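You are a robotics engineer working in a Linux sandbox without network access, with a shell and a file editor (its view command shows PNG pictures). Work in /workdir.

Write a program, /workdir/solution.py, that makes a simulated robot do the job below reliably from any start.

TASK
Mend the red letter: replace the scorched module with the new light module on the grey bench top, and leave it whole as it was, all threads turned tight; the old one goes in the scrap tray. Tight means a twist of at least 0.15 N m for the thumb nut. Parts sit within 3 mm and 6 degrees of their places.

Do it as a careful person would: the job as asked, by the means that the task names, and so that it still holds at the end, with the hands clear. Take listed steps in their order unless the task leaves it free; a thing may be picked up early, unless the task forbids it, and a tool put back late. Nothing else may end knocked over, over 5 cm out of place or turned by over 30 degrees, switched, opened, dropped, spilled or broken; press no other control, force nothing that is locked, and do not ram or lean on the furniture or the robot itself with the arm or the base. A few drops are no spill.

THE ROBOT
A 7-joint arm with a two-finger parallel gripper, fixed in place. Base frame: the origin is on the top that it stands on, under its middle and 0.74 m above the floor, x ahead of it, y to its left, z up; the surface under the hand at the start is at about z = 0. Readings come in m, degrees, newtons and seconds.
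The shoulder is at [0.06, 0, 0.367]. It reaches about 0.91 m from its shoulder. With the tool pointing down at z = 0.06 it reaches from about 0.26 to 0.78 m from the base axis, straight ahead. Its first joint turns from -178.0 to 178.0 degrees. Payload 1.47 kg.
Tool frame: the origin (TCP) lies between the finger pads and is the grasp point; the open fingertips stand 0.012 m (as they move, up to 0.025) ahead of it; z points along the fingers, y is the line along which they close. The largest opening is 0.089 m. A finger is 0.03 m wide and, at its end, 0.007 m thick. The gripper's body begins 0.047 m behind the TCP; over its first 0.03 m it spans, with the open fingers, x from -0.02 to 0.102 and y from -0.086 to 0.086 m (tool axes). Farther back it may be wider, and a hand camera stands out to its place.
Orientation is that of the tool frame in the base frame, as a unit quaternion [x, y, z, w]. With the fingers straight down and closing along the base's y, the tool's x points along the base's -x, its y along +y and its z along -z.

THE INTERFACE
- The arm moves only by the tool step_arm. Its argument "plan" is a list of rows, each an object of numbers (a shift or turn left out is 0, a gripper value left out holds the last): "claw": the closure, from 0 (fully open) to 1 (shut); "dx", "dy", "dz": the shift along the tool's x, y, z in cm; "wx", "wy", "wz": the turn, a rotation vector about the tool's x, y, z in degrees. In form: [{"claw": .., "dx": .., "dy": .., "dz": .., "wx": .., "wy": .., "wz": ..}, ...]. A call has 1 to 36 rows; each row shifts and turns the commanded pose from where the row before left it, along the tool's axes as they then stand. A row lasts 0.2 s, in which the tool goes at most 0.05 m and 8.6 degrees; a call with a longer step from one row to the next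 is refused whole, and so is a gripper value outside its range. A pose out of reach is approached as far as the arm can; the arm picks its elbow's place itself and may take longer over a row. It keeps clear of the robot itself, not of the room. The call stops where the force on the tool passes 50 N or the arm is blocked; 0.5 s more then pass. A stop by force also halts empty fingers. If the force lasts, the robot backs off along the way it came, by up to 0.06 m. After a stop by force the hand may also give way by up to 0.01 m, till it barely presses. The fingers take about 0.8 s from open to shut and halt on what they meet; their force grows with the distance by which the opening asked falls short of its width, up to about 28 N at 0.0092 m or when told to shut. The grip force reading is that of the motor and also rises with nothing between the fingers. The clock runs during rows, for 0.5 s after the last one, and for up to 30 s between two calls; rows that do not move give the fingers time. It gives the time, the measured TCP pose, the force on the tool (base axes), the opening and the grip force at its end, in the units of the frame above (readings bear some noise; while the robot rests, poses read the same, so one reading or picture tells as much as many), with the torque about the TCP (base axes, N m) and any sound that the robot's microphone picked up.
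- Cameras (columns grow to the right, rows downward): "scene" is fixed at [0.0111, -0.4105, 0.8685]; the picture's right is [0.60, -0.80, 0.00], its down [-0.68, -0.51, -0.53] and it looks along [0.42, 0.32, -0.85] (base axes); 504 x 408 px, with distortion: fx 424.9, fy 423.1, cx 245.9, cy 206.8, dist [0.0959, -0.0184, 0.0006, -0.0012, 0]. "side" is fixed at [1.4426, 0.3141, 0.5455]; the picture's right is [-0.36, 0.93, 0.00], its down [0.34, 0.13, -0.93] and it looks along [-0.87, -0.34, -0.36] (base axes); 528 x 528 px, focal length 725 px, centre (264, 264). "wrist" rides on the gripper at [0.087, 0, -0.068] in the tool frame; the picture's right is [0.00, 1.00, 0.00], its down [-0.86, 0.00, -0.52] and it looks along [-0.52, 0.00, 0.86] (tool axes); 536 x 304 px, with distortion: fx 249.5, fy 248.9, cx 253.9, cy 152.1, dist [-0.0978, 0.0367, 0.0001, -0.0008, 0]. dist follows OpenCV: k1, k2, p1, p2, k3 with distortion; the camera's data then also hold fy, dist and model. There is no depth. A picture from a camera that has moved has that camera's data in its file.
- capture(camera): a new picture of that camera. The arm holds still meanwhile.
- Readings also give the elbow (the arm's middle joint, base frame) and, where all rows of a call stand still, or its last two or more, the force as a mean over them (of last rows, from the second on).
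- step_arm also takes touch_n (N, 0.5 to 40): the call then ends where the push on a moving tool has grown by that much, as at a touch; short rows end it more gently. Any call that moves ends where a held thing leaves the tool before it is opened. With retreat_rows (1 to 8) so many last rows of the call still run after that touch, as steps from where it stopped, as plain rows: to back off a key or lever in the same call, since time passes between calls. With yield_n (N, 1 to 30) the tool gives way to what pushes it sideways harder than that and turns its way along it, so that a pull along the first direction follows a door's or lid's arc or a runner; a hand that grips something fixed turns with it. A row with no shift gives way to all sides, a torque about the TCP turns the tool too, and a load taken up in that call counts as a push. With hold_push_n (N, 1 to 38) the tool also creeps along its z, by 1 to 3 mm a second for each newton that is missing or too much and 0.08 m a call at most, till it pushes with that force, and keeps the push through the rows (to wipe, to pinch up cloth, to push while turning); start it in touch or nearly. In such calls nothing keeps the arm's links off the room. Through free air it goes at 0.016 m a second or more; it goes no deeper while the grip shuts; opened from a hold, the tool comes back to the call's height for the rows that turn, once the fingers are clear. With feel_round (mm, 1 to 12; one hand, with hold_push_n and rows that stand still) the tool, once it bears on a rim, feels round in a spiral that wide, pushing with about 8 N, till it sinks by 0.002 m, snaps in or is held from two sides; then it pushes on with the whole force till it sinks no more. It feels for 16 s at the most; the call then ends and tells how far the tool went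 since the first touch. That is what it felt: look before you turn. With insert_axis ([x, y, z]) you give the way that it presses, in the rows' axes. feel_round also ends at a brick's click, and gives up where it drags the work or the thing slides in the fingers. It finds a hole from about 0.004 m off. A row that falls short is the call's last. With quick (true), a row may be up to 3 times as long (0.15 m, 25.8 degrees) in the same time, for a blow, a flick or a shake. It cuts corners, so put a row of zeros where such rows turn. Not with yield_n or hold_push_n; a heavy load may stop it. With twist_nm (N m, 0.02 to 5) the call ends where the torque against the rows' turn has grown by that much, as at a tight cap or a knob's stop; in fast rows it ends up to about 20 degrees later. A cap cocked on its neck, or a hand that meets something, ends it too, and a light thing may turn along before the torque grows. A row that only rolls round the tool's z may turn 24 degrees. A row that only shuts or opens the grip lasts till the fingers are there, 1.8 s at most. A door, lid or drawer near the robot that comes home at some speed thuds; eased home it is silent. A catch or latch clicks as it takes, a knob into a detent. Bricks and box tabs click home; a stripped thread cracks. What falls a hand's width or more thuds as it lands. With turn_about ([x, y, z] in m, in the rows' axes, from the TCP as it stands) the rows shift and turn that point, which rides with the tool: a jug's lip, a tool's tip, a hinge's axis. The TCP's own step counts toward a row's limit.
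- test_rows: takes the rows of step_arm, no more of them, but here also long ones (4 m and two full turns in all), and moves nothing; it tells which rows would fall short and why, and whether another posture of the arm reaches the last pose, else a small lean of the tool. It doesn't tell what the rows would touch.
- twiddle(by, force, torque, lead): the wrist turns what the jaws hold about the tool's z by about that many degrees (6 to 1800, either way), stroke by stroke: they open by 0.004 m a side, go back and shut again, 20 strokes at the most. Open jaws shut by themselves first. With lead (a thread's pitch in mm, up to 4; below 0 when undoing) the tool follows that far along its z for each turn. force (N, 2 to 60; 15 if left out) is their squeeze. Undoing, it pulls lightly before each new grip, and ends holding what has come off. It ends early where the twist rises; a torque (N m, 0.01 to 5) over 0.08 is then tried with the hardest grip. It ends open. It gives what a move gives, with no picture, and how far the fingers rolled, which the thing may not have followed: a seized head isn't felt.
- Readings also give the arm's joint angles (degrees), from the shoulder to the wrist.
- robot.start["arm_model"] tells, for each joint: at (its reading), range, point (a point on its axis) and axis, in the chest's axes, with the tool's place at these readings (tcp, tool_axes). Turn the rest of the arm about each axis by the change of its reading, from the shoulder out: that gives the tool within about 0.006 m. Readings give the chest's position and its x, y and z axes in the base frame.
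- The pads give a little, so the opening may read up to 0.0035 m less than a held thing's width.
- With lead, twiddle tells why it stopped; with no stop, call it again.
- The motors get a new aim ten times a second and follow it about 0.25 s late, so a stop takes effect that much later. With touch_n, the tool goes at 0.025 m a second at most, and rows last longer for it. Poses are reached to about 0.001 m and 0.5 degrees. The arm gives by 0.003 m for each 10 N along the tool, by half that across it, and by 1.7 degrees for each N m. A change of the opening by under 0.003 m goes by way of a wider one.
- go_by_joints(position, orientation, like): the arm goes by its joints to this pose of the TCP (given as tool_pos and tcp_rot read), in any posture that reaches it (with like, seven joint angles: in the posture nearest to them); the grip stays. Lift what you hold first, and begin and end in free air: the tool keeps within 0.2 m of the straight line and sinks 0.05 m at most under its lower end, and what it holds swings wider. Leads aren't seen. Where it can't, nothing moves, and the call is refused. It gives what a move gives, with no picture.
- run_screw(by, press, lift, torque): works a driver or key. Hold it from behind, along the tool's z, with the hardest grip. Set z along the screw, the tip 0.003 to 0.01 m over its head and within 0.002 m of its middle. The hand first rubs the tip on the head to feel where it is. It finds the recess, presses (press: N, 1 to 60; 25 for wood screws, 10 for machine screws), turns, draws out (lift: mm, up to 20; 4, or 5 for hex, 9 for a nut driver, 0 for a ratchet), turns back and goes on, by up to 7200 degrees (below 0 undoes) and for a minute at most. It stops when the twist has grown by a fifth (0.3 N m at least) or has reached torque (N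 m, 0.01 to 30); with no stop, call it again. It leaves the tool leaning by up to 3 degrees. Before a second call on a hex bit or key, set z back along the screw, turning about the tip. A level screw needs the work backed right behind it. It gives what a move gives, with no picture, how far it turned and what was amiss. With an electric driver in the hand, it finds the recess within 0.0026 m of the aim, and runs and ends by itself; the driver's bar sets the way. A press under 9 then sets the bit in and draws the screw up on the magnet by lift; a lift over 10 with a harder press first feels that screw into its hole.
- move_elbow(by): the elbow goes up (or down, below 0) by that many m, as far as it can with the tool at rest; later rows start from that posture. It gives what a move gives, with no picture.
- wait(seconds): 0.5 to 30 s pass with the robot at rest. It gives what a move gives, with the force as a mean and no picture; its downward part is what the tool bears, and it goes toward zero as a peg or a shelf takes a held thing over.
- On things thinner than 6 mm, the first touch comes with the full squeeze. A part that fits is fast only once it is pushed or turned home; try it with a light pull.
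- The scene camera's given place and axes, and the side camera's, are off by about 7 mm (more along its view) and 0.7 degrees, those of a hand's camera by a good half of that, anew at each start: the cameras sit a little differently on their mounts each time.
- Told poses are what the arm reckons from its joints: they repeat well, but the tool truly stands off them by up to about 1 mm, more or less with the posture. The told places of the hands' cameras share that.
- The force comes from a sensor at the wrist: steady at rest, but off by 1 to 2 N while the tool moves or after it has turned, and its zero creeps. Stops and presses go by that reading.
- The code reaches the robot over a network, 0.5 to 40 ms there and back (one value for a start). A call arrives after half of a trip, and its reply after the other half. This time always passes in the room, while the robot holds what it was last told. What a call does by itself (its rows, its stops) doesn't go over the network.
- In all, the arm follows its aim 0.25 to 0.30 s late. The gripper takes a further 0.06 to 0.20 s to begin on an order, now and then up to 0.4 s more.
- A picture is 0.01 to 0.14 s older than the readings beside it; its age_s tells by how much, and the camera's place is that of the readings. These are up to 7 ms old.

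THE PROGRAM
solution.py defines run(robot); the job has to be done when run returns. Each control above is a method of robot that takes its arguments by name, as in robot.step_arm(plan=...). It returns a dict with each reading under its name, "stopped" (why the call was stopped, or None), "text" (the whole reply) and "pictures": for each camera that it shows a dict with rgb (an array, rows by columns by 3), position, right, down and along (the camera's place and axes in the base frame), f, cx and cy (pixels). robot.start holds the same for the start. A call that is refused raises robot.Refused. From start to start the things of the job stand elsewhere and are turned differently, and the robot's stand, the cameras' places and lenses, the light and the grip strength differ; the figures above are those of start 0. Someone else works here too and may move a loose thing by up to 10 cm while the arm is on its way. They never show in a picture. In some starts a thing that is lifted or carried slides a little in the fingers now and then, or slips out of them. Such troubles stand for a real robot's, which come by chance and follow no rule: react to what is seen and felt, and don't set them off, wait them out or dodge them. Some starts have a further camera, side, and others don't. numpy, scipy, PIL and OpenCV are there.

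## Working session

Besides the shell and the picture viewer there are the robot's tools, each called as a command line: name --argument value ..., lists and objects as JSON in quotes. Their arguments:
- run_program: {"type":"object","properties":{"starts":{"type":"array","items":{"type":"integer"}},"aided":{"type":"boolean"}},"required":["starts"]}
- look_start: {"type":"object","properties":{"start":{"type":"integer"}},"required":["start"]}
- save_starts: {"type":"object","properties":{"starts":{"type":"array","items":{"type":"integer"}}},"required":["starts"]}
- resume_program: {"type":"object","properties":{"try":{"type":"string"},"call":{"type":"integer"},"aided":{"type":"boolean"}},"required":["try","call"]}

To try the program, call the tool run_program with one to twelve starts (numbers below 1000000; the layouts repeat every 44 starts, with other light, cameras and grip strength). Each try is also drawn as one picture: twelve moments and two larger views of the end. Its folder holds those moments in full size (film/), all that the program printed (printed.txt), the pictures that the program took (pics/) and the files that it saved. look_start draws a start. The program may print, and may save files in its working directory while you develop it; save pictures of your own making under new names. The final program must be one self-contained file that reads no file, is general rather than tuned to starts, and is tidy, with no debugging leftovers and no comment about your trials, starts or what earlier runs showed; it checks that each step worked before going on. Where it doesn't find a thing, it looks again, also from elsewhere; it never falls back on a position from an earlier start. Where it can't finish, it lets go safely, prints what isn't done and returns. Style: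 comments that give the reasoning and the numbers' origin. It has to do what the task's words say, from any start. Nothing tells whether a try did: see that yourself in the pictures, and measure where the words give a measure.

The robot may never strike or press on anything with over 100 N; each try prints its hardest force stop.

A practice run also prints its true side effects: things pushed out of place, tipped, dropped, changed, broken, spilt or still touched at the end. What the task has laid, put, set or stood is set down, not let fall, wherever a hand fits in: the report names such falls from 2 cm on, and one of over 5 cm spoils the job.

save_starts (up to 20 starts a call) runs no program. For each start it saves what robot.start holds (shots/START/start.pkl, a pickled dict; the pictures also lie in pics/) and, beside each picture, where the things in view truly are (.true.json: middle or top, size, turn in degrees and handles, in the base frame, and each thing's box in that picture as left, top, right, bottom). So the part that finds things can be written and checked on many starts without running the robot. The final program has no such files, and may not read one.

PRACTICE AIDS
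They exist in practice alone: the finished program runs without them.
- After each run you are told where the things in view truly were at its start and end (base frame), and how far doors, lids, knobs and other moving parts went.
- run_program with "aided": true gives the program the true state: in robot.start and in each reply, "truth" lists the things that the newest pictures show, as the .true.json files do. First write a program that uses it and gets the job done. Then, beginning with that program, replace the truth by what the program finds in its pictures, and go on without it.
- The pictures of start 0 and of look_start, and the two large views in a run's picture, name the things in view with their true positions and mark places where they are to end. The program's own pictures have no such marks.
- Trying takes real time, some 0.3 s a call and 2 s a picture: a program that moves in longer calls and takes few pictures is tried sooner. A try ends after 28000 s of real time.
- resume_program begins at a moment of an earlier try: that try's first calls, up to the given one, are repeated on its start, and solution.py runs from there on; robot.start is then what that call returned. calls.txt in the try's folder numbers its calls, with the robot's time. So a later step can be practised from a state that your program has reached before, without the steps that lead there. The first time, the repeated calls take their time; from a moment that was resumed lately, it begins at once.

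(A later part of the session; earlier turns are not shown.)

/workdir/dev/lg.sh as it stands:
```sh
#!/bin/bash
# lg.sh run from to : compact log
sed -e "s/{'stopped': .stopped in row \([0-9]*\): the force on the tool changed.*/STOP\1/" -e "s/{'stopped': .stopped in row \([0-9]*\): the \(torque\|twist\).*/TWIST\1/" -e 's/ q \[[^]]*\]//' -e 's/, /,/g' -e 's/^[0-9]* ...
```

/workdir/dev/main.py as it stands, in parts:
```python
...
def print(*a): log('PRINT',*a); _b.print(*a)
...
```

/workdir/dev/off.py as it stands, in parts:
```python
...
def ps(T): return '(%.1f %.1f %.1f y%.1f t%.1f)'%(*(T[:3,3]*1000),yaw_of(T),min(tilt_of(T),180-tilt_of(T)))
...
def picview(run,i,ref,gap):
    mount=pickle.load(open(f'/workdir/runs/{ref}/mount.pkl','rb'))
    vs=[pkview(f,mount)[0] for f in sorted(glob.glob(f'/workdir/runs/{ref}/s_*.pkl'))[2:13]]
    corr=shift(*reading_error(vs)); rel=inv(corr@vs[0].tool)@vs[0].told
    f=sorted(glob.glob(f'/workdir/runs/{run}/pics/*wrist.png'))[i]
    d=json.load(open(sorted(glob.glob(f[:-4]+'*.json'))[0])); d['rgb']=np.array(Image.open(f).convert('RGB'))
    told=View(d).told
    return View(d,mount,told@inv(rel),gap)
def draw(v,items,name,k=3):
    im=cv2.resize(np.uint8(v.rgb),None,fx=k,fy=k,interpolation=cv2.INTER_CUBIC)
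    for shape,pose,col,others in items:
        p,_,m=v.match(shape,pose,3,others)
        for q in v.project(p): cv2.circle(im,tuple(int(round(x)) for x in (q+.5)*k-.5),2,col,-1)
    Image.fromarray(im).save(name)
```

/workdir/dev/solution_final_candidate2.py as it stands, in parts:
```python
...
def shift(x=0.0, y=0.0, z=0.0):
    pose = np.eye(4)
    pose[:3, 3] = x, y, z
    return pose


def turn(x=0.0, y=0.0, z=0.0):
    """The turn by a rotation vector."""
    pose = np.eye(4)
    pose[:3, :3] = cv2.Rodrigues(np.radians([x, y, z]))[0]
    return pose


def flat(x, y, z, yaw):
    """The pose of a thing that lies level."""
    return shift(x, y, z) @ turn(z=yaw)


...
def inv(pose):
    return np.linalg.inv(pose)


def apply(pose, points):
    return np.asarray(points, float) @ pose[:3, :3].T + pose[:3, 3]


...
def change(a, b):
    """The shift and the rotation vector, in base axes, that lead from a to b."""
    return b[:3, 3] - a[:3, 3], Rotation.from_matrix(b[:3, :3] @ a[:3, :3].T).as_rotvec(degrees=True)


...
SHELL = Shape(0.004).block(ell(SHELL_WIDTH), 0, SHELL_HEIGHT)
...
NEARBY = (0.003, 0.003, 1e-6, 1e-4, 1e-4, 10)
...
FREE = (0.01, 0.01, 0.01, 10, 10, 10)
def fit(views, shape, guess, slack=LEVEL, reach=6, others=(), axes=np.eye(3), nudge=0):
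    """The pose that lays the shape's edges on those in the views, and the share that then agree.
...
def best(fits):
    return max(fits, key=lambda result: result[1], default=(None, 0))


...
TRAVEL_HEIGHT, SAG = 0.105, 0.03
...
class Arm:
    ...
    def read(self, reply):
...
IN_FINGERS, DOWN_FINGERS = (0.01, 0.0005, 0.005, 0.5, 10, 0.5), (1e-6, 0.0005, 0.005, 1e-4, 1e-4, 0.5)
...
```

```bash
cd /workdir && cat dev/off.py; dev/lg.sh 044_start44014 140 175 200
```

```text
import glob,json,pickle,sys
from PIL import Image
exec(''.join(open(f).read() for f in sorted(glob.glob('/workdir/src/[a-z]_*.py'))))
np.set_printoptions(precision=2,suppress=True,linewidth=200)
def ps(T): return '(%.1f %.1f %.1f y%.1f t%.1f)'%(*(T[:3,3]*1000),yaw_of(T),min(tilt_of(T),180-tilt_of(T)))
def pkview(f,mount):
    d=pickle.load(open(f,'rb')); T=shift(*d['tool_p']); T[:3,:3]=d['tool_R']
    return View(d,mount,T,d['gap']),d
def picview(run,i,ref,gap):
    mount=pickle.load(open(f'/workdir/runs/{ref}/mount.pkl','rb'))
    vs=[pkview(f,mount)[0] for f in sorted(glob.glob(f'/workdir/runs/{ref}/s_*.pkl'))[2:13]]
    corr=shift(*reading_error(vs)); rel=inv(corr@vs[0].tool)@vs[0].told
    f=sorted(glob.glob(f'/workdir/runs/{run}/pics/*wrist.png'))[i]
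    d=json.load(open(sorted(glob.glob(f[:-4]+'*.json'))[0])); d['rgb']=np.array(Image.open(f).convert('RGB'))
    told=View(d).told
    return View(d,mount,told@inv(rel),gap)
def draw(v,items,name,k=3):
    im=cv2.resize(np.uint8(v.rgb),None,fx=k,fy=k,interpolation=cv2.INTER_CUBIC)
    for shape,pose,col,others in items:
        p,_,m=v.match(shape,pose,3,others)
        for q in v.project(p): cv2.circle(im,tuple(int(round(x)) for x in (q+.5)*k-.5),2,col,-1)
    Image.fromarray(im).save(name)
#140 test_rows {'n': 2} {}
   confirm red shell (305.8 -314.0 10.0 y-179.7 t0.0) -> (306.0 -314.8 10.0 y-179.8 t0.0) share 1.00 
#142 step n=3 t290 (353.3 -291.1 78.4 y90.3 t0.3) F [-0.4,0.04,-0.27] T [0.0,-0.11,0.01] g70.0/0 
#143 step touch_n=4 n=9 t292 (352.9 -292.3 43.3 y90.3 t0.4) F [-0.2,-0.3,0.0] T [0.05,-0.03,0.0] g70.0/0 
>> shut_on
#144 step n=1 t294 (352.8 -292.2 43.3 y90.3 t0.4) F [0.04,-0.25,0.55] T [0.21,-0.17,0.16] g56.0/28 
#145 step n=1 t294 (352.9 -292.4 43.3 y90.3 t0.3) F [0.36,-0.35,1.17] T [0.09,-0.1,0.02] g56.0/28 
   confirm red shell (306.0 -314.8 10.0 y-179.8 t0.0) -> (305.9 -314.8 10.0 y-179.8 t0.0) share 1.00 
>> lift_large
#147 step n=10 t297 (352.7 -291.7 83.2 y90.2 t0.2) F [0.3,-0.1,-1.5] T [0.04,0.03,-0.01] g56.0/27 
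>> put_aside red shell(305.6 -313.8 49.9 y-180.0 t0.3)
>> set_down
>> bring
#148 step n=5 t299 (353.3 -291.4 135.1 y90.2 t0.3) F [0.16,0.44,-1.08] T [-0.03,-0.03,-0.01] g56.0/28 
   plan_rows n16 cost 0.92 worst 0.00 opt 0 0.2s
#149 step n=13 t302 (553.2 -112.4 73.6 y90.2 t0.4) F [0.21,0.0,-1.78] T [0.04,-0.03,0.0] g56.0/27 
#150 test_rows {'n': 2} {}
   held red shell moved [-0.3 -0.1  0.5] [-0.   0.1 -0.1] share 1.00 (506.1 -135.1 39.7 y-179.8 t0.2) true (505.0 -135.0 39.0 y-180.0 t0.0)
#152 step n=3 t303 (552.8 -111.6 63.5 y90.2 t0.4) F [0.21,-0.15,-1.65] T [0.0,0.01,-0.01] g56.0/27 
#153 step touch_n=3 n=7 t305 (553.0 -112.2 38.7 y89.7 t0.6) F [-0.2,0.4,-1.3] T [-0.05,-0.07,0.01] g56.0/27 
#154 step touch_n=2 n=12 t307 (553.3 -111.8 33.9 y89.7 t0.7) F [-0.2,-0.3,-1.7] T [0.03,-0.07,-0.01] g56.0/27 STOP8
>> release
#155 step n=1 t308 (553.4 -111.9 33.9 y89.7 t0.7) F [-0.03,-0.27,-0.41] T [0.02,-0.01,0.0] g70.3/0 
#156 step n=5 t310 (552.9 -111.3 73.4 y89.7 t0.7) F [-0.28,-0.35,-0.19] T [0.05,-0.01,0.0] g70.3/0 
   confirm red shell (505.8 -134.0 0.0 y-180.0 t0.0) -> (506.2 -134.4 0.0 y179.7 t0.0) share 1.00 
>> take_off_plate
>> sight_letter
#158 step n=4 t311 (553.5 -111.3 105.0 y89.8 t0.5) F [0.14,-0.11,0.06] T [0.05,0.05,0.0] g70.3/0 
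   plan_rows n24 cost 0.10 worst 0.00 opt 0 0.3s
#159 step n=12 t314 (304.4 -313.3 170.4 y89.7 t0.2) F [-0.18,-0.62,-0.18] T [0.07,-0.01,0.0] g70.3/0 
   search reflector plate 0.72(305.8 -314.0 24.0 y178.5 t0.0) 0.46(325.8 -519.0 24.0 y178.5 t0.0) 0.42(150.8 -614.0 24.0 y175.2 t0.0) 0.1s
   fit ['PLATE'] (305.8 -314.0 24.0 y178.5 t0.0) -> (305.9 -314.9 24.0 y-179.9 t0.0) 1.00
   fit ['PLAQUE'] (305.8 -314.0 0.0 y-179.7 t0.0) -> (305.6 -314.2 -0.0 y-179.6 t0.0) 0.91
   fit ['PLAQUE'] (305.9 -314.9 0.0 y-179.9 t0.0) -> (305.6 -314.2 -0.0 y-179.6 t0.0) 0.91
>> transfer reflector plate(305.6 -314.2 24.0 y-179.6 t0.0) red shell(506.2 -134.4 0.0 y179.7 t0.0)
>> fetch reflector plate(305.6 -314.2 24.0 y-179.6 t0.0)
>> pick reflector plate(305.6 -314.2 24.0 y-179.6 t0.0)
>> grasp reflector plate(305.6 -314.2 24.0 y-179.6 t0.0)
#161 step n=1 t316 (304.5 -313.3 170.4 y89.7 t0.2) F [-0.14,-0.28,-0.2] T [0.02,-0.01,0.0] g58.4/0 
   plan_rows n104 cost 0.05 worst 0.00 opt 0 1.2s
#162 step n=7 t319 (352.8 -291.0 79.2 y90.2 t0.1) F [-0.01,-0.49,-0.24] T [0.08,0.02,0.0] g58.4/0 
#163 test_rows {'n': 2} {}
   confirm reflector plate (305.6 -314.2 24.0 y-179.6 t0.0) -> (306.0 -314.9 24.0 y-180.0 t0.0) share 1.00 
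#165 step n=3 t320 (353.4 -292.6 74.8 y90.2 t0.2) F [0.24,-0.07,-0.16] T [0.03,0.03,0.0] g58.4/0 
#166 step n=3 t322 (352.9 -291.7 74.5 y90.2 t0.2) F [0.12,0.13,-0.12] T [-0.01,0.01,0.0] g58.4/0 
#167 step touch_n=4 n=9 t324 (353.8 -291.5 38.9 y90.1 t0.5) F [-0.3,-0.6,-0.2] T [0.08,-0.04,0.01] g58.4/0 
>> shut_on
#168 step n=1 t325 (353.8 -291.4 39.0 y90.1 t0.5) F [-0.4,-0.19,0.03] T [0.02,-0.03,0.01] g44.1/21 
#169 step n=1 t326 (353.8 -291.4 39.0 y90.1 t0.5) F [-0.47,-0.09,0.05] T [0.02,-0.06,0.01] g43.7/27 
   confirm reflector plate (306.0 -314.9 24.0 y-180.0 t0.0) -> (306.5 -314.8 24.0 y-179.8 t0.0) share 1.00 
>> lift_large
#171 step n=10 t328 (353.5 -291.7 79.0 y90.1 t0.5) F [0.0,-0.27,-0.64] T [0.05,0.0,0.01] g43.7/27 
>> set_down red shell(506.2 -134.4 0.0 y179.7 t0.0)
>> bring red shell(506.2 -134.4 0.0 y179.7 t0.0)
#172 step n=5 t330 (353.0 -290.9 134.6 y90.1 t0.5) F [-0.27,-0.15,-0.12] T [0.02,-0.02,0.0] g43.7/28 
   plan_rows n1 cost 0.24 worst 0.00 opt 0 0.1s
#173 step n=26 t336 (476.6 -123.1 95.3 y-75.3 t0.7) F [-0.04,-0.57,-0.65] T [0.05,-0.04,0.0] g43.7/28 
#174 test_rows {'n': 2} {}
   held reflector plate moved [-0.4  0.6 -0.4] [ 0.1  0.  -0. ] share 1.00 (517.2 -88.1 80.6 y14.9 t0.2) true (517.0 -88.0 80.0 y15.0 t0.0)
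   confirm red shell (506.2 -134.4 0.0 y179.7 t0.0) -> (506.1 -134.7 0.0 y179.7 t0.0) share 1.00 
```

```bash
cd /workdir && sed -n 272,335p src/h_hand.py; sed -n 1,45p src/i_job.py
```

```text
    def insert(self, seat, mouth, home):
        """Lower the held thing into a seat on the letter whose mouth is that high over it; tells whether it is in.

        The play is no wider than the arm's steps. So where the thing lands on a rim it is rubbed
        round, and failing that lifted and tried a little to the side. Under the height home it is in.
        """
        def height():
            return self.height_over(letter.pose @ seat)

        def over_mouth():
            return raised(self.tool_for(letter.pose @ seat), clear)

        letter, clear = self.scene.letter, mouth + 0.003
        self.arm.move(at_least(over_mouth(), self.arm.pose[2, 3]))
        if self.arm.feel(over_mouth(), 4, 0.004) and height() > clear + 0.004:
            return False
        for offset in [(0, 0), (0, 0), *circle(0, 0, 0.002, 5)]:
            self.arm.move_exactly(shift(*offset) @ over_mouth())
            stalled = np.inf
            while height() < stalled - 0.001:
                self.arm.feel(raised(self.arm.pose, -height() - 0.002), 2, 0.001 if mouth < 0.01 else 0.002)
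                stalled = height()
                # A doubtful height is rubbed too, since a slide in the fingers may have been misjudged.
                if stalled < home / 2:
                    return True
                self.arm.rub()
            # It may be in all the same, if it has slid down the fingers.
            self.check_hold()
            if height() < home:
                return True
            self.arm.move(raised(self.arm.pose, clear - height()), step=0.005)
            self.eyes.confirm(self.check_hold(), letter)
        return False

    def open_up(self):
        """The held thing is on its own from here."""
        if self.thing is not None:
            self.thing.hand_to(None)
        self.thing, self.arm.load = None, np.zeros((0, 4))
        self.arm.open_to(self.arm.gap + LEEWAY)

    def release(self, base, pose):
        """Let go of the thing at that pose on the base, back off, and see that it lies there."""
        thing = self.thing
        self.open_up()
        thing.base, thing.pose = base, pose
        self.arm.move(self.arm.pose @ shift(z=-HOVER), step=0.015)
        view = self.arm.look()
        if base is not None and not self.eyes.confirm(view, base) and base is self.scene.letter:
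            self.eyes.sight_letter()
        if not (thing.upright and self.eyes.confirm(view, thing)):
            self.eyes.find_loose(thing)
            thing.hand_to(base)

    def let_go(self):
        """Lower whatever is still held until it rests on something, leave it there, and draw back."""
        if not self.empty:
            with suppress(Lost, OutOfReach):
                self.arm.feel(at_height(self.arm.pose, 0.02), 3, 0.004)
        self.open_up()
        self.arm.move(drawn_back(self.arm.pose, TRAVEL_HEIGHT + 0.02), step=0.015)


# ---------------------------------------------------------------- the job

# The nut is bored out over its first 3 mm, so it rides on the stud's end at this height.
# From there it takes 6 turns of 1 mm pitch to reach the shell.
NUT_LEAD_IN, PITCH = 0.003, 0.001
NUT_FREE = STUD_TOP - NUT_LEAD_IN
THREAD = 360 * (NUT_FREE - SHELL_TOP) / PITCH
# The gap at which the fingers roll round a nut without touching it.
NUT_CLEAR = NUT_WIDTH + 0.008
# Twists: one that a free nut doesn't take; the 0.15 N m asked, with the 0.03 by which a reading may be off;
# and the one aimed for, at which a weak grip slips.
STIFF, TIGHT, AMPLE = 0.1, 0.18, 0.24
# Free places on the plaque, clear of the fingers that grip shell and plate.
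NUT_RESTS = ((0.065, 0.085), (0.065, 0.025), (0.025, 0.060), (0.025, 0.100))
# The plate is parked across the crook of the shell, where the fingertips have room to pass it.
# Its centre of mass then lies 0.02 within its supports.
ACROSS_SHELL = flat(-0.0114, -0.0466, SHELL_HEIGHT, -165)
# The task allows 3 mm and 6 degrees; a little is kept back for the error of measuring.
SEAT_SHIFT, SEAT_TURN = 0.0026, 5
ATTEMPTS = 6


def roll_rows(angle, per_row=ROW_ROLL):
    count = max(1, int(np.ceil(abs(angle) / per_row)))
    return [{"wz": float(angle / count)} for _ in range(count)]


class Job:
    def __init__(self, robot):
        self.scene = Scene()
        self.arm = Arm(robot, self.scene.room)
        self.eyes = Eyes(self.arm, self.scene)
        self.hand = Hand(self.arm, self.eyes, self.scene)
        self.letter, self.cradle = self.scene.letter, None
        self.sweeps = (180, 120, 60, 30)

    def steps(self):
        scene = self.scene
        return [("find the letter", self.eyes.survey),
                ("take off the first thumb nut", partial(self.take_off_nut, scene.nuts[0])),
                ("take off the second thumb nut", partial(self.take_off_nut, scene.nuts[1])),
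                ("take off the shell", self.take_off_shell),
                ("take off the reflector plate", self.take_off_plate),
                ("put the scorched module in the scrap tray", self.scrap_old_module),
                ("fit the new module", self.fit_new_module),
```

```bash
cd /workdir && cat src/g_eyes.py
```

```text
# ---------------------------------------------------------------- what is known

class Thing:
    """A part, with its seat: its pose on what carries it (another thing, the arm, or None for the bench)."""

    def __init__(self, part, base=None, seat=None):
        self.part, self.base, self.seat = part, base, seat
        # Whether a search found it just where a single look had missed it, as happens in poor light.
        self.faint = False

    @property
    def pose(self):
        return self.seat if self.base is None else self.base.pose @ self.seat

    @pose.setter
    def pose(self, pose):
        self.seat = pose if self.base is None else inv(self.base.pose) @ pose

    def hand_to(self, base):
        self.base, self.pose = base, self.pose

    @property
    def upright(self):
        return tilt_of(self.pose) < 2


class Scene:
    """The things of the job, as they were last seen or left."""

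    def __init__(self):
        self.letter, self.tray, self.new_module = Thing(LETTER), Thing(SCRAP_TRAY), Thing(LIGHT_MODULE)
        self.modules = [Thing(LIGHT_MODULE, self.letter, flat(x, y, BOARD_TOP, yaw)) for x, y, yaw in CRADLES]
        self.plate = Thing(REFLECTOR, self.letter, shift(z=PLATE_SEAT))
        self.shell = Thing(RED_SHELL, self.letter, shift(z=PLAQUE_TOP))
        self.nuts = [Thing(THUMB_NUT, self.letter, shift(*stud, SHELL_TOP)) for stud in STUDS]
        self.bench = self.walls = None

    def room(self, points):
        """How far points are from walls and tall things; until the bench is mapped, one may stand anywhere."""
        tall = points[..., 2] - Bench.TALL if self.bench is None else self.bench.distance(points)
        return tall if self.walls is None else np.minimum(tall, self.walls.distance(points))

    def solids(self, but):
        """The (shape, pose) of all other things whose places are known."""
        things = [self.letter, self.tray, self.new_module, *self.modules, self.plate, self.shell, *self.nuts]
        return [(thing.part.shape, thing.pose) for thing in things if thing is not but and thing.seat is not None]

    def distance(self, points, but):
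        """How far points are from the bench and from all other things."""
        return distance_from(self.solids(but), points)

    def bears(self, thing, pose):
        """Whether a small thing at that pose would rest on something, neither floating nor sunk in."""
        middle, *rest = self.distance(apply(pose, [thing.part.middle, (0, 0, 0), *thing.part.corners]), thing)
        # A nut may have a stud in its middle, and an overturned module rests on its lens.
        return middle > -STUD_RADIUS and -0.005 < min(rest) < LENS_RADIUS + 0.002

    def settled(self, thing, pose):
        """A measured pose, made exact if it is within the measuring error of standing level on something."""
        if tilt_of(pose) > (8 if thing.part.small else 1.5):
            return pose
        pose = flat(*pose[:3, 3], yaw_of(pose))
        below = self.distance(apply(raised(pose, 0.003), lifted(thing.part.shape.points[:, :2], 0)), thing).min()
        return raised(pose, 0.003 - below) if 0 < below < 0.006 else pose

    def free_places(self, thing, outline, yaws, margin):
        """Places within easy reach where the outline lies that far from all else on the bench.

        Those near the letter and away from the walls come first.
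        """
        outline, letter = lifted(outline[::3, :2], 0), self.letter.pose[:3, 3]
        middles = level_grid(letter, 0.44, 0.02, 0).reshape(-1, 3)
        costs = 3 * norm(middles - letter) + crowding(self.walls.distance(middles), 0.3)
        found = []
        for yaw in yaws:
            turned = turn(z=yaw_of(thing.pose) + yaw)
            free = self.bench.at(self.bench.elbow_room, middles[:, None] + apply(turned, outline)).min(1) > margin
            found += [(cost + abs(yaw) / 400, shift(*middle) @ turned)
                      for middle, cost in zip(middles[free], costs[free]) if 0.32 < bearing(middle)[0] < 0.64]
        places = []
        for cost, pose in sorted(found, key=lambda entry: entry[0]):
            if (len(places) < 16 and all(apart(pose, other.seat) > 0.05 for other in places)
                    and all(shape.distance(other, apply(pose, outline)).min() > margin
                            for shape, other in self.solids(thing))):
                places.append(Place(pose, cost))
        return places


# A seat for a held thing, the cost of choosing it, and the roll that the hand is to make there.
Place = namedtuple("Place", "seat cost sweep", defaults=(0, 0))


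# ---------------------------------------------------------------- looking

SURVEY_HEIGHT = 0.34
# A true match has 0.8 or more of its edge points on edges, a chance one about 0.4.
AGREES = 0.6
# Someone else may move a thing by 0.1.
MOVED_AT_MOST = 0.14


class Eyes:
    """Finds the things and keeps the scene up to date."""

    def __init__(self, arm, scene):
        self.arm, self.scene = arm, scene
        self.fixed = [camera for camera in arm.robot.start["pictures"] if camera != "wrist"]
        self.overview = []

    def look_down(self, point, z, roll=None, aside=0.0):
        """A wrist picture from over a point, or as near as the arm has room.

        The roll counts from the camera facing away from the arm's axis; without one, any will do.
        """
        radius, direction = bearing(point)
        yaws = yaw_of(self.arm.pose) + np.arange(0, 360, 45) if roll is None else [direction + roll]
        frame = flat(*SHOULDER[:2], z, direction)
        self.arm.go([([down(*apply(frame, (np.clip(radius, 0.24, 0.62) + out, aside, 0)), yaw)], 10 * abs(out))
                     for yaw in yaws for out in (0, 0.05, -0.07)])
        return self.arm.look()

    def look_round(self, point, z, out):
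        """Wrist pictures of a point from four sides, with the tool that far out from it."""
        views = []
        for yaw in bearing(point)[1] + np.array([-135, -45, 45, 135]) * np.sign(self.arm.joints[6] + 1e-3):
            try:
                self.arm.go([([down(*point[:2], z + up, yaw + more) @ shift(x=share * out)],
                              abs(more) / 30 + 1 - share + 20 * up)
                             for more in (0, -25, 25) for share in (1, 0) for up in (0, 0.06)], TOO_TIGHT / 2)
            except OutOfReach:
                continue
            views.append(self.arm.look())
        return views

    def letter_candidates(self):
        """Places that may be the letter: from the start's pictures, then from further round the robot."""
        views = [View(picture) for picture in self.arm.robot.start["pictures"].values()]
        for direction in (0, -50, 50, -90, 90, None):
            found = [hit for view in views for hit in RED_SHELL.search(view, (0.3, 0, PLAQUE_TOP), 0.75, 2)]
            yield from (pose for score, pose in sorted(found, key=lambda hit: -hit[0]) if score > 0.42)
            if direction is not None:
                point = apply(flat(*SHOULDER[:2], 0, direction), (0.38, 0, 0))
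                views = [self.look_down(point, SURVEY_HEIGHT), *map(self.arm.look, self.fixed)]

    def survey(self):
        """Find the letter, map the bench, and learn how the wrist camera sits."""
        self.arm.move(at_least(self.arm.pose, SURVEY_HEIGHT))
        for guess in self.letter_candidates():
            for _ in range(3):
                view = self.look_down(guess[:3, 3], SURVEY_HEIGHT)
                # Until the camera's mount is known, the shell may seem tilted and too high or too low.
                pose, share = best(fit([view], SHELL, hit, FREE)
                                   for _, hit in RED_SHELL.search(view, guess[:3, 3], 0.35, 2))
                if share < AGREES:
                    break
                if self.calibrate_on(flat(*pose[:2, 3], PLAQUE_TOP, yaw_of(pose))):
                    return
        raise Trouble("the red letter wasn't found")

    def take_overview(self):
        self.overview = [self.look_down(self.scene.letter.pose[:3, 3], SURVEY_HEIGHT, roll)
                         for roll in (-135, -45, 45, 135)]

    def map_bench(self):
        self.scene.bench = Bench(self.overview, self.scene.letter.pose, self.scene.walls)

    def calibrate_on(self, shell):
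        """Come closer by stages, so that each stage's guess is within a few pixels."""
        letter = self.scene.letter
        letter.pose, self.scene.walls = at_height(shell, 0), Walls(shell)
        self.take_overview()
        views, before = list(self.overview), self.arm.mount
        for z, stations in ((SURVEY_HEIGHT, ()), (0.19, ((120, 0.07), (40, -0.08), (-40, 0.08), (-120, -0.07))),
                            (0.12, ((-100, 0), (0, 0), (100, 0)))):
            views += [self.look_down(letter.pose[:3, 3], z, *station) for station in stations]
            self.arm.mount, (shell, letter.pose) = calibrate(views, [(SHELL, shell), (PLAQUE, letter.pose)],
                                                             self.arm.mount)
            if min(fit([view], SHELL, shell, FIXED, 2)[1] for view in views) < 0.4:
                # The views don't agree: the letter has been moved meanwhile.
                self.arm.mount = before
                return False
            self.map_bench()
        self.arm.correction = shift(*reading_error(views))
        return True

    def confirm(self, view, thing):
        """Measure an upright thing that should be within a few mm of its known place; tells whether it is."""
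        part, near, solids = thing.part, thing.pose, self.scene.solids(thing)
        # With more slack, a thing of which only one edge shows would wander along it.
        pose, share = fit([view], part.shape, near, NEARBY, 8, solids)
        if share < 0.9:
            # Its edges may have been laid on neighbouring ones.
            pose, share = unless_beaten((pose, share), (fit([view], part.shape, near, NEARBY, 6, solids, nudge=nudge)
                                                        for nudge in lifted(circle(0, 0, 0.003, 6), 0)))
        if share > AGREES:
            thing.pose = pose
            return True
        # Rounded edges fade in some lights; then it is enough that its colour shows there.
        return any(apart(hit, near) < 1.5 * part.cell for _, hit in part.search_near(view, near[:3, 3]))

    def still_there(self, view, thing):
        return self.confirm(view, thing) or thing.faint

    def sight_letter(self):
        """Measure the plaque anew: it lies loose, and creeps by a few mm when it is worked on."""
        scene, letter = self.scene, self.scene.letter
        # Without its covers, the pale circuit board passes for the plate.
        part, seat = next(((thing.part, thing.seat[2, 3]) for thing in (scene.shell, scene.plate)
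                           if thing.base is letter), (REFLECTOR, BOARD_TOP - PLATE_HEIGHT))
        for z, roll in ((0.17, None), (SURVEY_HEIGHT, 45), (0.17, 0), (SURVEY_HEIGHT, -45), (0.17, -60)):
            known = letter.pose
            view = self.look_down(known[:3, 3], z, roll)
            hits = [fit([view], part.shape, hit)[0] for _, hit in part.search(view, raised(known, seat)[:3, 3], 0.3)
                    if apart(hit, known) < MOVED_AT_MOST]
            unmoved, *moved = (fit([view], PLAQUE, at_height(guess, 0), others=[
                (shape, guess @ inv(at_height(known, guess[2, 3])) @ place) for shape, place in scene.solids(letter)])
                for guess in [known, *hits])
            pose, share = unless_beaten(unmoved, moved)
            if share > AGREES:
                letter.pose = pose
                if z < SURVEY_HEIGHT and apart(pose, known) < 0.02:
                    return view
        raise Trouble("the letter is no longer found")

    def bench_views(self):
        """Ever more pictures of the bench: those at hand, new ones, and then from other places."""
        yield self.overview
        self.take_overview()
        yield self.overview + [self.arm.look(camera) for camera in self.fixed]
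        for point in self.places_round(self.scene.letter.pose[:3, 3], 0.25):
            yield self.look_round(point, 0.25, 0)

    def places_round(self, middle, radius):
        bench = self.scene.bench
        return [point for point in lifted(circle(*middle[:2], radius, 6), 0) if bench.at(bench.inside_tall, point) < 0]

    def find_on_bench(self, thing):
        """Find a thing that stands upright somewhere on the bench."""
        part, letter, bench = thing.part, self.scene.letter.pose, self.scene.bench
        for views in self.bench_views():
            hits = [hit for view in views for hit in part.search(view, letter[:3, 3], 0.55, 6)]
            tried = []
            for _, guess in sorted(hits, key=lambda hit: -hit[0]):
                # The leaflet shows the parts too, and the letter has modules of its own.
                place = guess[:3, 3]
                if (bench.at(bench.inside_tall, place) > 0.01 or PLAQUE.distance(letter, place) < 0.005
                        or any(apart(guess, other) < 0.03 for other in tried) or len(tried) > 3):
                    continue
                tried.append(guess)
                try:
                    view = self.look_down(place, 0.15)
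                except OutOfReach:
                    continue
                pose, share = best(fit([view], part.shape, hit, LEVEL, 8, self.scene.solids(thing))
                                   for _, hit in part.search_near(view, place) if apart(hit, guess) < 0.04)
                if share > AGREES:
                    thing.base, thing.seat = None, pose
                    return
        raise Trouble(f"the {part.name} wasn't found")

    def poses_of_large(self, thing, point):
        """Fits for a large thing round a point, perhaps lying tilted on top of others."""
        views, part = self.look_round(point, 0.3, 0), thing.part
        hits = [(*hit, view) for view in views for z in (0, 0.025, 0.05)
                for hit in part.search(view, (*point[:2], z), 0.3, 2) if apart(hit[1], shift(*point)) < 0.2]
        # One view gives the outline its place in the picture; all of them then give its height and tilt.
        guesses = [fit([view], part.shape, hit, FREE, 10)[0] for _, hit, view in sorted(hits, key=lambda h: -h[0])[:12]]
        yield best(fit(views, part.shape, guess, FREE, 14) for guess in guesses)

    def poses_of_small(self, thing, point):
        """Fits for a small thing round a point, lying any way up: one for each likely place that has its colour."""
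        views, solids, bench = self.look_round(point, 0.2, 0.03), self.scene.solids(thing), self.scene.bench
        colours, fallen = SIGNS[thing.part]
        for measure in colours if len(views) > 1 else ():
            places = [place for place in blobs(views, measure, point, 0.16, solids)
                      if bench.at(bench.inside_tall, place) < 0.01]
            ranked = sorted(((fallen(views, place, solids)[1], *place) for place in places[:8]), reverse=True)
            for place in [np.array(place) for share, *place in ranked[:2] if share > AGREES / 2]:
                close = self.look_round(place, TRAVEL_HEIGHT, 0.05)
                pose, share = fallen(views + close, place, solids)
                corners = apply(pose, thing.part.corners)
                if self.scene.bears(thing, pose) and any(view.shows(corners).any() for view in close):
                    yield pose, share

    def find_loose(self, thing):
        """Find a thing that has fallen or been moved: first round its last place, then further off."""
        if thing.part.small:
            # The close looks go between the fingers; no other thing is held while a small one is sought.
            self.arm.rise()
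            self.arm.open_to(FULL_GAP)
        last = thing.pose[:3, 3]
        for point in [last, *self.places_round(last, 0.18)]:
            for pose, share in (self.poses_of_small if thing.part.small else self.poses_of_large)(thing, point):
                if share > AGREES:
                    thing.base, thing.seat = None, self.scene.settled(thing, pose)
                    return
        raise Trouble(f"the {thing.part.name} is no longer found")

    def find_again(self, thing):
        """Find a thing that isn't where it was known; the letter may have been moved with it."""
        letter, known = self.scene.letter, thing.pose
        if letter in (thing, thing.base):
            self.sight_letter()
        if thing is self.scene.tray:
            self.find_on_bench(thing)
        elif thing is not letter and apart(thing.pose, known) < 0.003:
            self.find_loose(thing)
        thing.faint = apart(thing.pose, known) < 0.003
```

```bash
cd /workdir && cat src/c_view.py
```

```text
# ---------------------------------------------------------------- measuring in pictures

class View:
    """A picture with its camera; a wrist picture also knows the tool and the fingers."""

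    def __init__(self, picture, mount=np.eye(4), tool=None, gap=0.0):
        self.rgb = np.asarray(picture["rgb"], np.float32)
        self.smooth = cv2.GaussianBlur(self.rgb, (0, 0), 0.6)
        self.told = shift(*picture["position"])
        axes = np.column_stack([picture["right"], picture["down"], picture["along"]])
        self.told[:3, :3] = Rotation.from_matrix(axes).as_matrix()
        self.pose = self.told @ mount
        self.focal = np.array([picture["f"], picture.get("fy", picture["f"])])
        # The told centre counts from the picture's corner, OpenCV from the first pixel's middle.
        self.centre = np.array([picture["cx"], picture["cy"]]) - 0.5
        self.dist = np.asarray(picture.get("dist", np.zeros(5)), float)
        self.tool = tool
        self.robot_parts = [(STAND, np.eye(4))] + ([] if tool is None else [(finger_shape(gap), tool)])

    @property
    def eye(self):
        return self.pose[:3, 3]

    def project(self, points):
        local = (np.asarray(points, float) - self.eye) @ self.pose[:3, :3]
        depth = np.maximum(local[..., 2], 1e-4)
        # Far outside the picture the lens polynomial would fold points back into it.
        x, y = np.clip(local[..., 0] / depth, -1.5, 1.5), np.clip(local[..., 1] / depth, -1.5, 1.5)
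        k1, k2, p1, p2, k3 = self.dist
        r = x * x + y * y
        gain = 1 + r * (k1 + r * (k2 + r * k3))
        bent = np.stack([x * gain + 2 * p1 * x * y + p2 * (r + 2 * x * x),
                         y * gain + 2 * p2 * x * y + p1 * (r + 2 * y * y)], -1)
        return bent * self.focal + self.centre

    def shows(self, points, others=()):
        pixels = self.project(points)
        size = np.array(self.rgb.shape[1::-1])
        seen = ((pixels > 3) & (pixels < size - 4)).all(-1)
        for shape, pose in [*self.robot_parts, *others]:
            seen[seen] = ~shape.hides(pose, self.eye, points[seen], 0.0012)
        return seen

    def colours(self, pixels):
        grid = pixels.reshape(len(pixels), -1, 2).astype(np.float32)
        found = cv2.remap(self.smooth, grid, None, cv2.INTER_CUBIC, borderMode=cv2.BORDER_REPLICATE)
        return found.reshape(*pixels.shape[:-1], 3)

    def rays_round(self, point, half, others):
        """The eye, direction and colour of rays that pass within half of a point, where nothing hides it."""
        towards = (point - self.eye) / norm(point - self.eye)
        square = level_grid((0, 0), half, half / 20, 0).reshape(-1, 3)
        points = point + Rotation.align_vectors([towards], [(0, 0, 1)])[0].apply(square)
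        seen = self.shows(points - half * towards, others)
        return np.tile(self.eye, (seen.sum(), 1)), points[seen] - self.eye, self.colours(self.project(points))[seen]

    def match(self, shape, pose, reach, others=()):
        """Look for the picture's edge across each visible edge point, up to reach pixels off.

        Gives the points, how many pixels each moves across its edge per m along the base
        axes, and the distance to the picture's edge in pixels (nan where there is none).
        """
        points, tangents = shape.edges(apply(inv(pose), self.eye))
        points, tangents = apply(pose, points), tangents @ pose[:3, :3].T
        seen = self.shows(points, others) & ~shape.hides(pose, self.eye, points, -0.00002)
        points, tangents = points[seen], tangents[seen]
        if not len(points):
            return points, points, np.zeros(0)
        pixels = self.project(points)
        slopes = np.stack([(self.project(points + 1e-5 * axis) - pixels) / 1e-5 for axis in np.eye(3)], -1)
        along = np.einsum("nij,nj->ni", slopes, tangents)
        along /= norm(along)[:, None] + 1e-9
        across = along[:, ::-1] * (1, -1)
        steps = np.arange(-reach - 1, reach + 1.1, 0.5)
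        line = pixels[:, None] + steps[:, None] * across[:, None]
        profile = np.mean([self.colours(line + side * along[:, None]) for side in (-1, 0, 1)], axis=0)
        strength = norm(profile[:, 2:] - profile[:, :-2])
        before, here, after = strength[:, :-2], strength[:, 1:-1], strength[:, 2:]
        steps = steps[2:-2]
        # Grain makes slopes of about 2 grey levels a pixel. Of the steeper ones a near one is
        # preferred, since a part's own edge may run beside a stronger one.
        peaks = (here >= before) & (here > after) & (here > 4)
        merit = peaks * np.sqrt(here) * np.exp(-1.5 * (steps / reach) ** 2)
        best = np.arange(len(points)), merit.argmax(1)
        bend = np.minimum(before[best] - 2 * here[best] + after[best], -1e-6)
        misses = steps[best[1]] + 0.25 * (before[best] - after[best]) / bend
        misses[merit[best] == 0] = np.nan
        return points, np.einsum("ni,nij->nj", across, slopes), misses


def weighted(rows, misses, reach):
    """Rows and right sides for least squares, with stray edges weighted down (Cauchy)."""
    found = ~np.isnan(misses)
    weights = 1 / np.sqrt(1 + (misses[found] / (0.25 * reach)) ** 2)
    return rows[found] * weights[:, None], misses[found] * weights


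def motion_rows(points, slopes, origin):
    """How edge points move across their edges for a shift (m) and a turn (degrees) about origin."""
    return np.hstack([slopes, np.radians(np.cross(points - origin, slopes))])


# How far a guess may be off: along x, y, z (m) and about them (degrees).
FIXED = (1e-6, 1e-6, 1e-6, 1e-4, 1e-4, 1e-4)
UNTURNED = (0.02, 0.02, 1e-6, 1e-4, 1e-4, 1e-4)
NEARBY = (0.003, 0.003, 1e-6, 1e-4, 1e-4, 10)
LEVEL = (0.02, 0.02, 1e-6, 1e-4, 1e-4, 10)
FREE = (0.01, 0.01, 0.01, 10, 10, 10)


def fit(views, shape, guess, slack=LEVEL, reach=6, others=(), axes=np.eye(3), nudge=0):
    """The pose that lays the shape's edges on those in the views, and the share that then agree.

    The slack is meant along the given axes; others are the (shape, pose) of things in front.
    The search begins at the guess shifted by the nudge; what the views don't show stays as guessed.
    """
    pose = changed(guess, nudge)
    prior = np.kron(np.eye(2), axes.T) / np.array(slack)[:, None]
    for span in np.maximum(2, np.round(reach * 0.8 ** np.arange(10))):
        rows, sides = [prior], [prior @ np.concatenate(change(pose, guess))]
        for view in views:
            points, slopes, misses = view.match(shape, pose, span, others)
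            more_rows, more_sides = weighted(motion_rows(points, slopes, pose[:3, 3]), misses, span)
            rows.append(more_rows)
            sides.append(more_sides)
        step = np.linalg.lstsq(np.vstack(rows), np.concatenate(sides), rcond=None)[0]
        pose = changed(pose, step[:3], step[3:])
    # An edge agrees within the grain of the picture (0.7 pixels) and the error of the sizes (0.5 mm).
    agree = np.concatenate([np.abs(misses) < np.hypot(0.7, 0.0005 * norm(slopes))
                            for _, slopes, misses in (view.match(shape, pose, 3, others) for view in views)])
    return pose, agree.sum() / max(len(agree), 12)


def best(fits):
    return max(fits, key=lambda result: result[1], default=(None, 0))


def unless_beaten(expected, others):
    """The expected fit, unless another is clearly better."""
    other = best(others)
    return other if other[1] > expected[1] + 0.1 else expected


def calibrate(views, things, mount):
    """How the wrist camera truly sits against its told place, from views of level things.

    Seen from other places and with the wrist rolled other ways, an error of the mount moves
    a thing differently in each view, so the mount and the things' poses can be told apart.
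    """
    poses = [pose for _, pose in things]
    # The mount is stated to be off by about 4 mm and 0.4 degrees.
    prior = np.diag(1 / np.array([0.004] * 3 + [0.4] * 3 + list(LEVEL) * len(things)))
    for span in (9, 9, 7, 5, 4, 3, 2, 2, 2):
        rows, sides = [prior], [prior[:, :6] @ np.concatenate(change(mount, np.eye(4)))]
        for view in views:
            for i, (shape, _) in enumerate(things):
                others = [(things[k][0], poses[k]) for k in range(i)]
                points, slopes, misses = view.match(shape, poses[i], span, others)
                block = np.zeros((len(points), len(prior)))
                block[:, :6] = -motion_rows(points, slopes, view.eye) @ np.kron(np.eye(2), view.pose[:3, :3])
                block[:, 6 * i + 6:6 * i + 12] = motion_rows(points, slopes, poses[i][:3, 3])
                more_rows, more_sides = weighted(block, misses, span)
                rows.append(more_rows)
                sides.append(more_sides)
        step = np.linalg.lstsq(np.vstack(rows), np.concatenate(sides), rcond=None)[0].reshape(-1, 6)
        mount = mount @ shift(*step[0, :3]) @ turn(*step[0, 3:])
        poses = [changed(pose, part[:3], part[3:]) for pose, part in zip(poses, step[1:])]
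        for view in views:
            view.pose = view.told @ mount
    return mount, poses


def reading_error(views):
    """The steady level shift from the tool's readings to the wrist camera's told places, some 0.6 mm.

    It stays as it is when the wrist rolls, while the camera's own offset turns along.
    """
    rows = np.vstack([np.hstack([np.eye(3, 2), view.tool[:3, :3]]) for view in views])
    return np.linalg.lstsq(rows, np.concatenate([change(view.tool, view.told)[0] for view in views]), rcond=None)[0][:2]
```

```bash
cd /workdir && cat > /tmp/t1.py <<'E'
exec(open('/workdir/dev/off.py').read())
import time
run,ref='043_start44014','044_start44014'
v0=picview(run,-3,ref,0.056)
print('tool',ps(v0.tool))
g=flat(0.3059,-0.3148,0.010,-179.8)
p,s=fit([v0],SHELL,g,NEARBY,8); print('grip',ps(p),s)
seat=inv(v0.tool)@p
for i in (-2,-1):
    v=picview(run,i,ref,0.056); tool=v.tool
    print('tool',ps(tool))
    def slid(x,z,tip,cant=0):
        guess=tool@shift(x,0,z+0.02)@turn(cant,tip)@shift(z=-0.02)@seat
        return fit([v],SHELL,guess,FREE if cant else IN_FINGERS,8 if tip else 4,axes=tool[:3,:3])
    def show(n,r): 
        c=change(seat,inv(tool)@r[0]); print(n,ps(r[0]),'%.2f'%r[1],c[0]*1e3,c[1],'lowest %.1f'%(apply(r[0],SHELL.points)[:,2].min()*1e3))
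    a=best(slid(0,z,0) for z in (0,.003,.006,.009)); show('plain',a)
    b=best([a,*(slid(x,z,tip) for z in np.arange(0,SAG,.005) for x in (-.005,0,.005) for tip in (-12,-6,-2,2,6,12))]); show('tip',b)
    c=best(slid(0,z,tip,cant) for z in (0,.005,.01) for tip in (-6,-2,2,6) for cant in (-12,-6,6,12)); show('cant',c)
    draw(v,[(SHELL,b[0],(0,255,0),()),(SHELL,c[0],(0,0,255),())],'/tmp/d%d.png'%-i,2)
E
python /tmp/t1.py
```

```text
tool (354.5 -291.8 43.9 y89.9 t0.1)
grip (306.3 -314.1 10.0 y179.9 t0.0) 1.0
tool (552.3 -110.4 73.9 y89.9 t0.1)
plain (503.9 -132.2 31.9 y179.5 t0.8) 0.86 [ 0.57 -0.25  8.1 ] [-0.33  0.61  0.37] lowest 30.8
tip (503.9 -132.2 31.9 y179.5 t0.7) 0.87 [ 0.57 -0.25  8.1 ] [-0.33  0.61  0.37] lowest 30.9
cant (507.4 -132.4 28.3 y179.9 t6.3) 1.00 [ 0.36  3.18 11.71] [-6.25  0.73  0.01] lowest 20.7
tool (-0.5 -484.9 82.0 y-30.1 t0.9)
plain (4.6 -431.8 40.9 y59.6 t0.0) 0.88 [ 0.77 -0.2   7.69] [-0.19  0.73  0.37] lowest 40.8
tip (4.3 -432.1 39.6 y59.5 t0.6) 0.89 [0.7  0.2  8.97] [-0.83  0.69  0.48] lowest 38.8
cant (2.8 -434.4 37.1 y59.8 t5.6) 0.99 [ 0.59  2.93 11.51] [-5.82  0.88  0.14] lowest 29.8
```

```bash
cd /workdir && for p in "red shell" "reflector plate"; do echo $p; grep -h "held $p" runs/0[234]*/log.txt | sed 's/.*share \([0-9.]*\).*/\1/' | sort | uniq -c | tr '\n' ';'; echo; done; grep "held red shell" runs/0[234]*/log.txt | awk '{for(i=1;i<=NF;i++) if($i=="share" && $(i+1)<0.97) print}' | cut -c1-220; ls runs/042_start25004 | head -5; ls -d runs/*/ | wc -l; ls runs/*/mount.pkl | wc -l
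```

```text
red shell
      1 0.82;      1 0.83;      5 0.85;      1 0.86;      3 0.87;      5 0.89;      3 0.90;      3 0.91;      2 0.92;      1 0.93;      4 0.94;      1 0.95;      3 0.96;      3 0.97;      4 0.98;     45 0.99;    247 1.00;
reflector plate
      1 0.85;      1 0.87;      1 0.88;      3 0.89;      4 0.90;      4 0.91;      8 0.92;      6 0.93;     19 0.94;     17 0.95;     24 0.96;     28 0.97;     41 0.98;     69 0.99;     75 1.00;
runs/025_start113/log.txt:972    held red shell moved [-0.  -0.6 -1. ] [0.1 0.1 0. ] share 0.94 (203.2 -262.9 89.7 y-179.6 t0.3) true (204.0 -264.0 89.0 y-180.0 t0.0)
runs/025_start139/log.txt:788    held red shell moved [ 0.4 -0.2  0.2] [ 0.   0.7 -0.1] share 0.92 (314.3 352.8 89.4 y-89.8 t0.7) true (314.0 354.0 89.0 y-90.0 t0.0)
runs/025_start157/log.txt:896    held red shell moved [ 0.1  0.3 -0.4] [-0.2 -0.2  0.1] share 0.91 (205.3 -260.0 89.0 y179.9 t0.1) true (205.0 -261.0 88.0 y180.0 t0.0)
runs/025_start72/log.txt:1186    held red shell moved [ 0.1 -0.4  0. ] [-0.1  0.4  0.2] share 0.93 (250.2 -114.8 90.4 y-179.9 t0.3) true (251.0 -115.0 90.0 y-180.0 t0.0)
runs/026_start248/log.txt:1769    held red shell moved [-0.1 -0.7 -0. ] [ 0.  -0.1  0.2] share 0.94 (252.3 -113.2 89.0 y179.9 t0.2) true
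runs/026_start252/log.txt:894    held red shell moved [-0.1 -0.1  0.2] [-0.2  0.9 -0.3] share 0.85 (255.4 -216.8 86.8 y-179.2 t1.1) true
runs/026_start258/log.txt:934    held red shell moved [ 0.3 -0.1  0.3] [-0.5  0.4 -0.3] share 0.94 (255.7 -214.0 90.2 y-178.7 t0.3) true
runs/028_start283/log.txt:555    held red shell moved [ 4.3 -0.5 13.4] [-0.8  6.7  1.1] share 0.83 (384.9 -107.5 26.9 y179.0 t6.9) true
runs/028_start283/log.txt:569    held red shell moved [0.6 0.1 0.9] [-0.6  0.8  0.5] share 0.85 (605.3 -192.8 39.9 y179.8 t0.9) true
runs/028_start299/log.txt:909    held red shell moved [ 0.7 -0.   8.4] [-0.5  0.2  0.7] share 0.82 (203.9 -264.3 82.5 y179.4 t0.4) true
runs/030_start363/log.txt:589    held red shell moved [-0.8 -0.2  8.5] [-0.4 -2.3  0.4] share 0.85 (385.9 73.7 31.5 y-150.3 t2.2) true
runs/030_start363/log.txt:604    held red shell moved [ 0.   0.2 -0.2] [-0.1  0.2 -0. ] share 0.85 (564.4 -265.0 38.9 y179.9 t0.5) true
runs/030_start363/log.txt:618    held red shell moved [ 0.6 -0.2  1.5] [-0.   0.3 -0.3] share 0.87 (564.7 94.4 38.1 y-89.7 t0.2) true
runs/030_start363/log.txt:921    held red shell moved [ 0.2 -0.1  4.2] [-0.3  0.6  0.1] share 0.89 (306.3 -165.6 83.4 y-179.9 t0.9) true
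runs/030_start364/log.txt:752    held red shell moved [-0.4  0.  -1.6] [ 0. -1.  0.] share 0.96 (256.1 -264.0 90.2 y179.7 t1.1) true
runs/030_start366/log.txt:821    held red shell moved [-1.5  0.5 -4. ] [-0.1 -4.5 -0.1] share 0.89 (307.1 -320.7 94.1 y-179.8 t4.8) true
runs/030_start366/log.txt:837    held red shell moved [0.4 0.4 0.1] [-0.1  0.1  0.1] share 0.91 (506.8 -137.3 39.4 y-180.0 t0.3) true
runs/030_start366/log.txt:892    held red shell moved [-6.6  0.2 -6.2] [-0.2 -7.4 -0.1] share 0.91 (306.9 -326.4 95.9 y-180.0 t7.3) true
runs/030_start366/log.txt:913    held red shell moved [0.4 0.1 0.1] [-0.   0.1  0. ] share 0.89 (446.7 -78.9 40.1 y-179.6 t0.2) true
runs/030_start366/log.txt:925    held red shell moved [ 0.5 -0.   0.3] [-0.1  0.2 -0. ] share 0.86 (607.3 -160.3 40.2 y179.9 t0.2) true
runs/030_start366/log.txt:1004    held red shell moved [ 0.1 -0.6  0.1] [-0.3  1.1 -0.5] share 0.90 (305.7 -319.6 88.8 y-179.5 t1.0) true
runs/031_start375/log.txt:1046    held red shell moved [ 0.4 -0.  -0.5] [-0.1  0.5 -0.2] share 0.89 (155.1 -261.7 90.6 y179.6 t0.6) true
runs/031_start375/log.txt:1082    held red shell moved [0.3 0.1 1.2] [-0.2  1.6 -0.2] share 0.92 (155.9 -263.4 9.9 y179.9 t1.5) true
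runs/031_start377/log.txt:1060    held red shell moved [-0.2 -0.  -0.6] [-0.2 -0.3  0.2] share 0.90 (205.2 -265.4 88.9 y-179.8 t0.4) true
runs/032_start377/log.txt:1598    held red shell moved [ 0.5 -0.2  0. ] [-0.1  1.  -0.1] share 0.87 (201.4 -263.7 90.0 y179.6 t0.8) true (202.0 -264.0 89.0 y180.0 t0.0)
runs/033_start400/log.txt:1159    held red shell moved [ 0.3 -0.3 -0.5] [-0.3 -0.  -0.1] share 0.96 (255.1 -214.7 89.5 y-179.9 t0.2) true
runs/034_start405/log.txt:833    held red shell moved [ 0.3 -0.  -0.2] [0.  0.1 0.1] share 0.94 (315.1 354.5 88.7 y-89.8 t0.4) true
runs/034_start418/log.txt:766    held red shell moved [-0.2 -0.1  7.7] [ 0.1 -0.6  0.1] share 0.95 (372.0 75.9 32.3 y-150.0 t0.7) true
runs/034_start418/log.txt:1039    held red shell moved [ 0.7 -0.5 -0.5] [-0.1  0.3  0.4] share 0.87 (253.0 -164.1 90.0 y179.8 t0.3) true
runs/040_start17030/log.txt:1069    held red shell moved [ 0.6 -0.2  0.2] [-0.3  0.5 -0.1] share 0.96 (254.9 -169.4 87.8 y179.4 t0.8) true
runs/042_start28023/log.txt:442    held red shell moved [-0.2  0.3  5.1] [-0.1 -0.1  0.2] share 0.89 (385.0 76.3 33.8 y-149.2 t0.2) true
runs/042_start34040/log.txt:869    held red shell moved [ 0.5 -0.2 -0.8] [-0.   0.1 -0.2] share 0.90 (255.9 -112.6 91.9 y-179.1 t0.4) true
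runs/044_start44014/log.txt:546    held red shell moved [-3.6  0.3 13.5] [-0.  -4.9 -0.3] share 0.85 (305.5 -318.2 75.3 y-179.4 t4.9) true (305.0 -315.0 71.0 y-180.0 t0.0)
calls.txt
film
film.png
log.txt
mount.pkl
255
203
```

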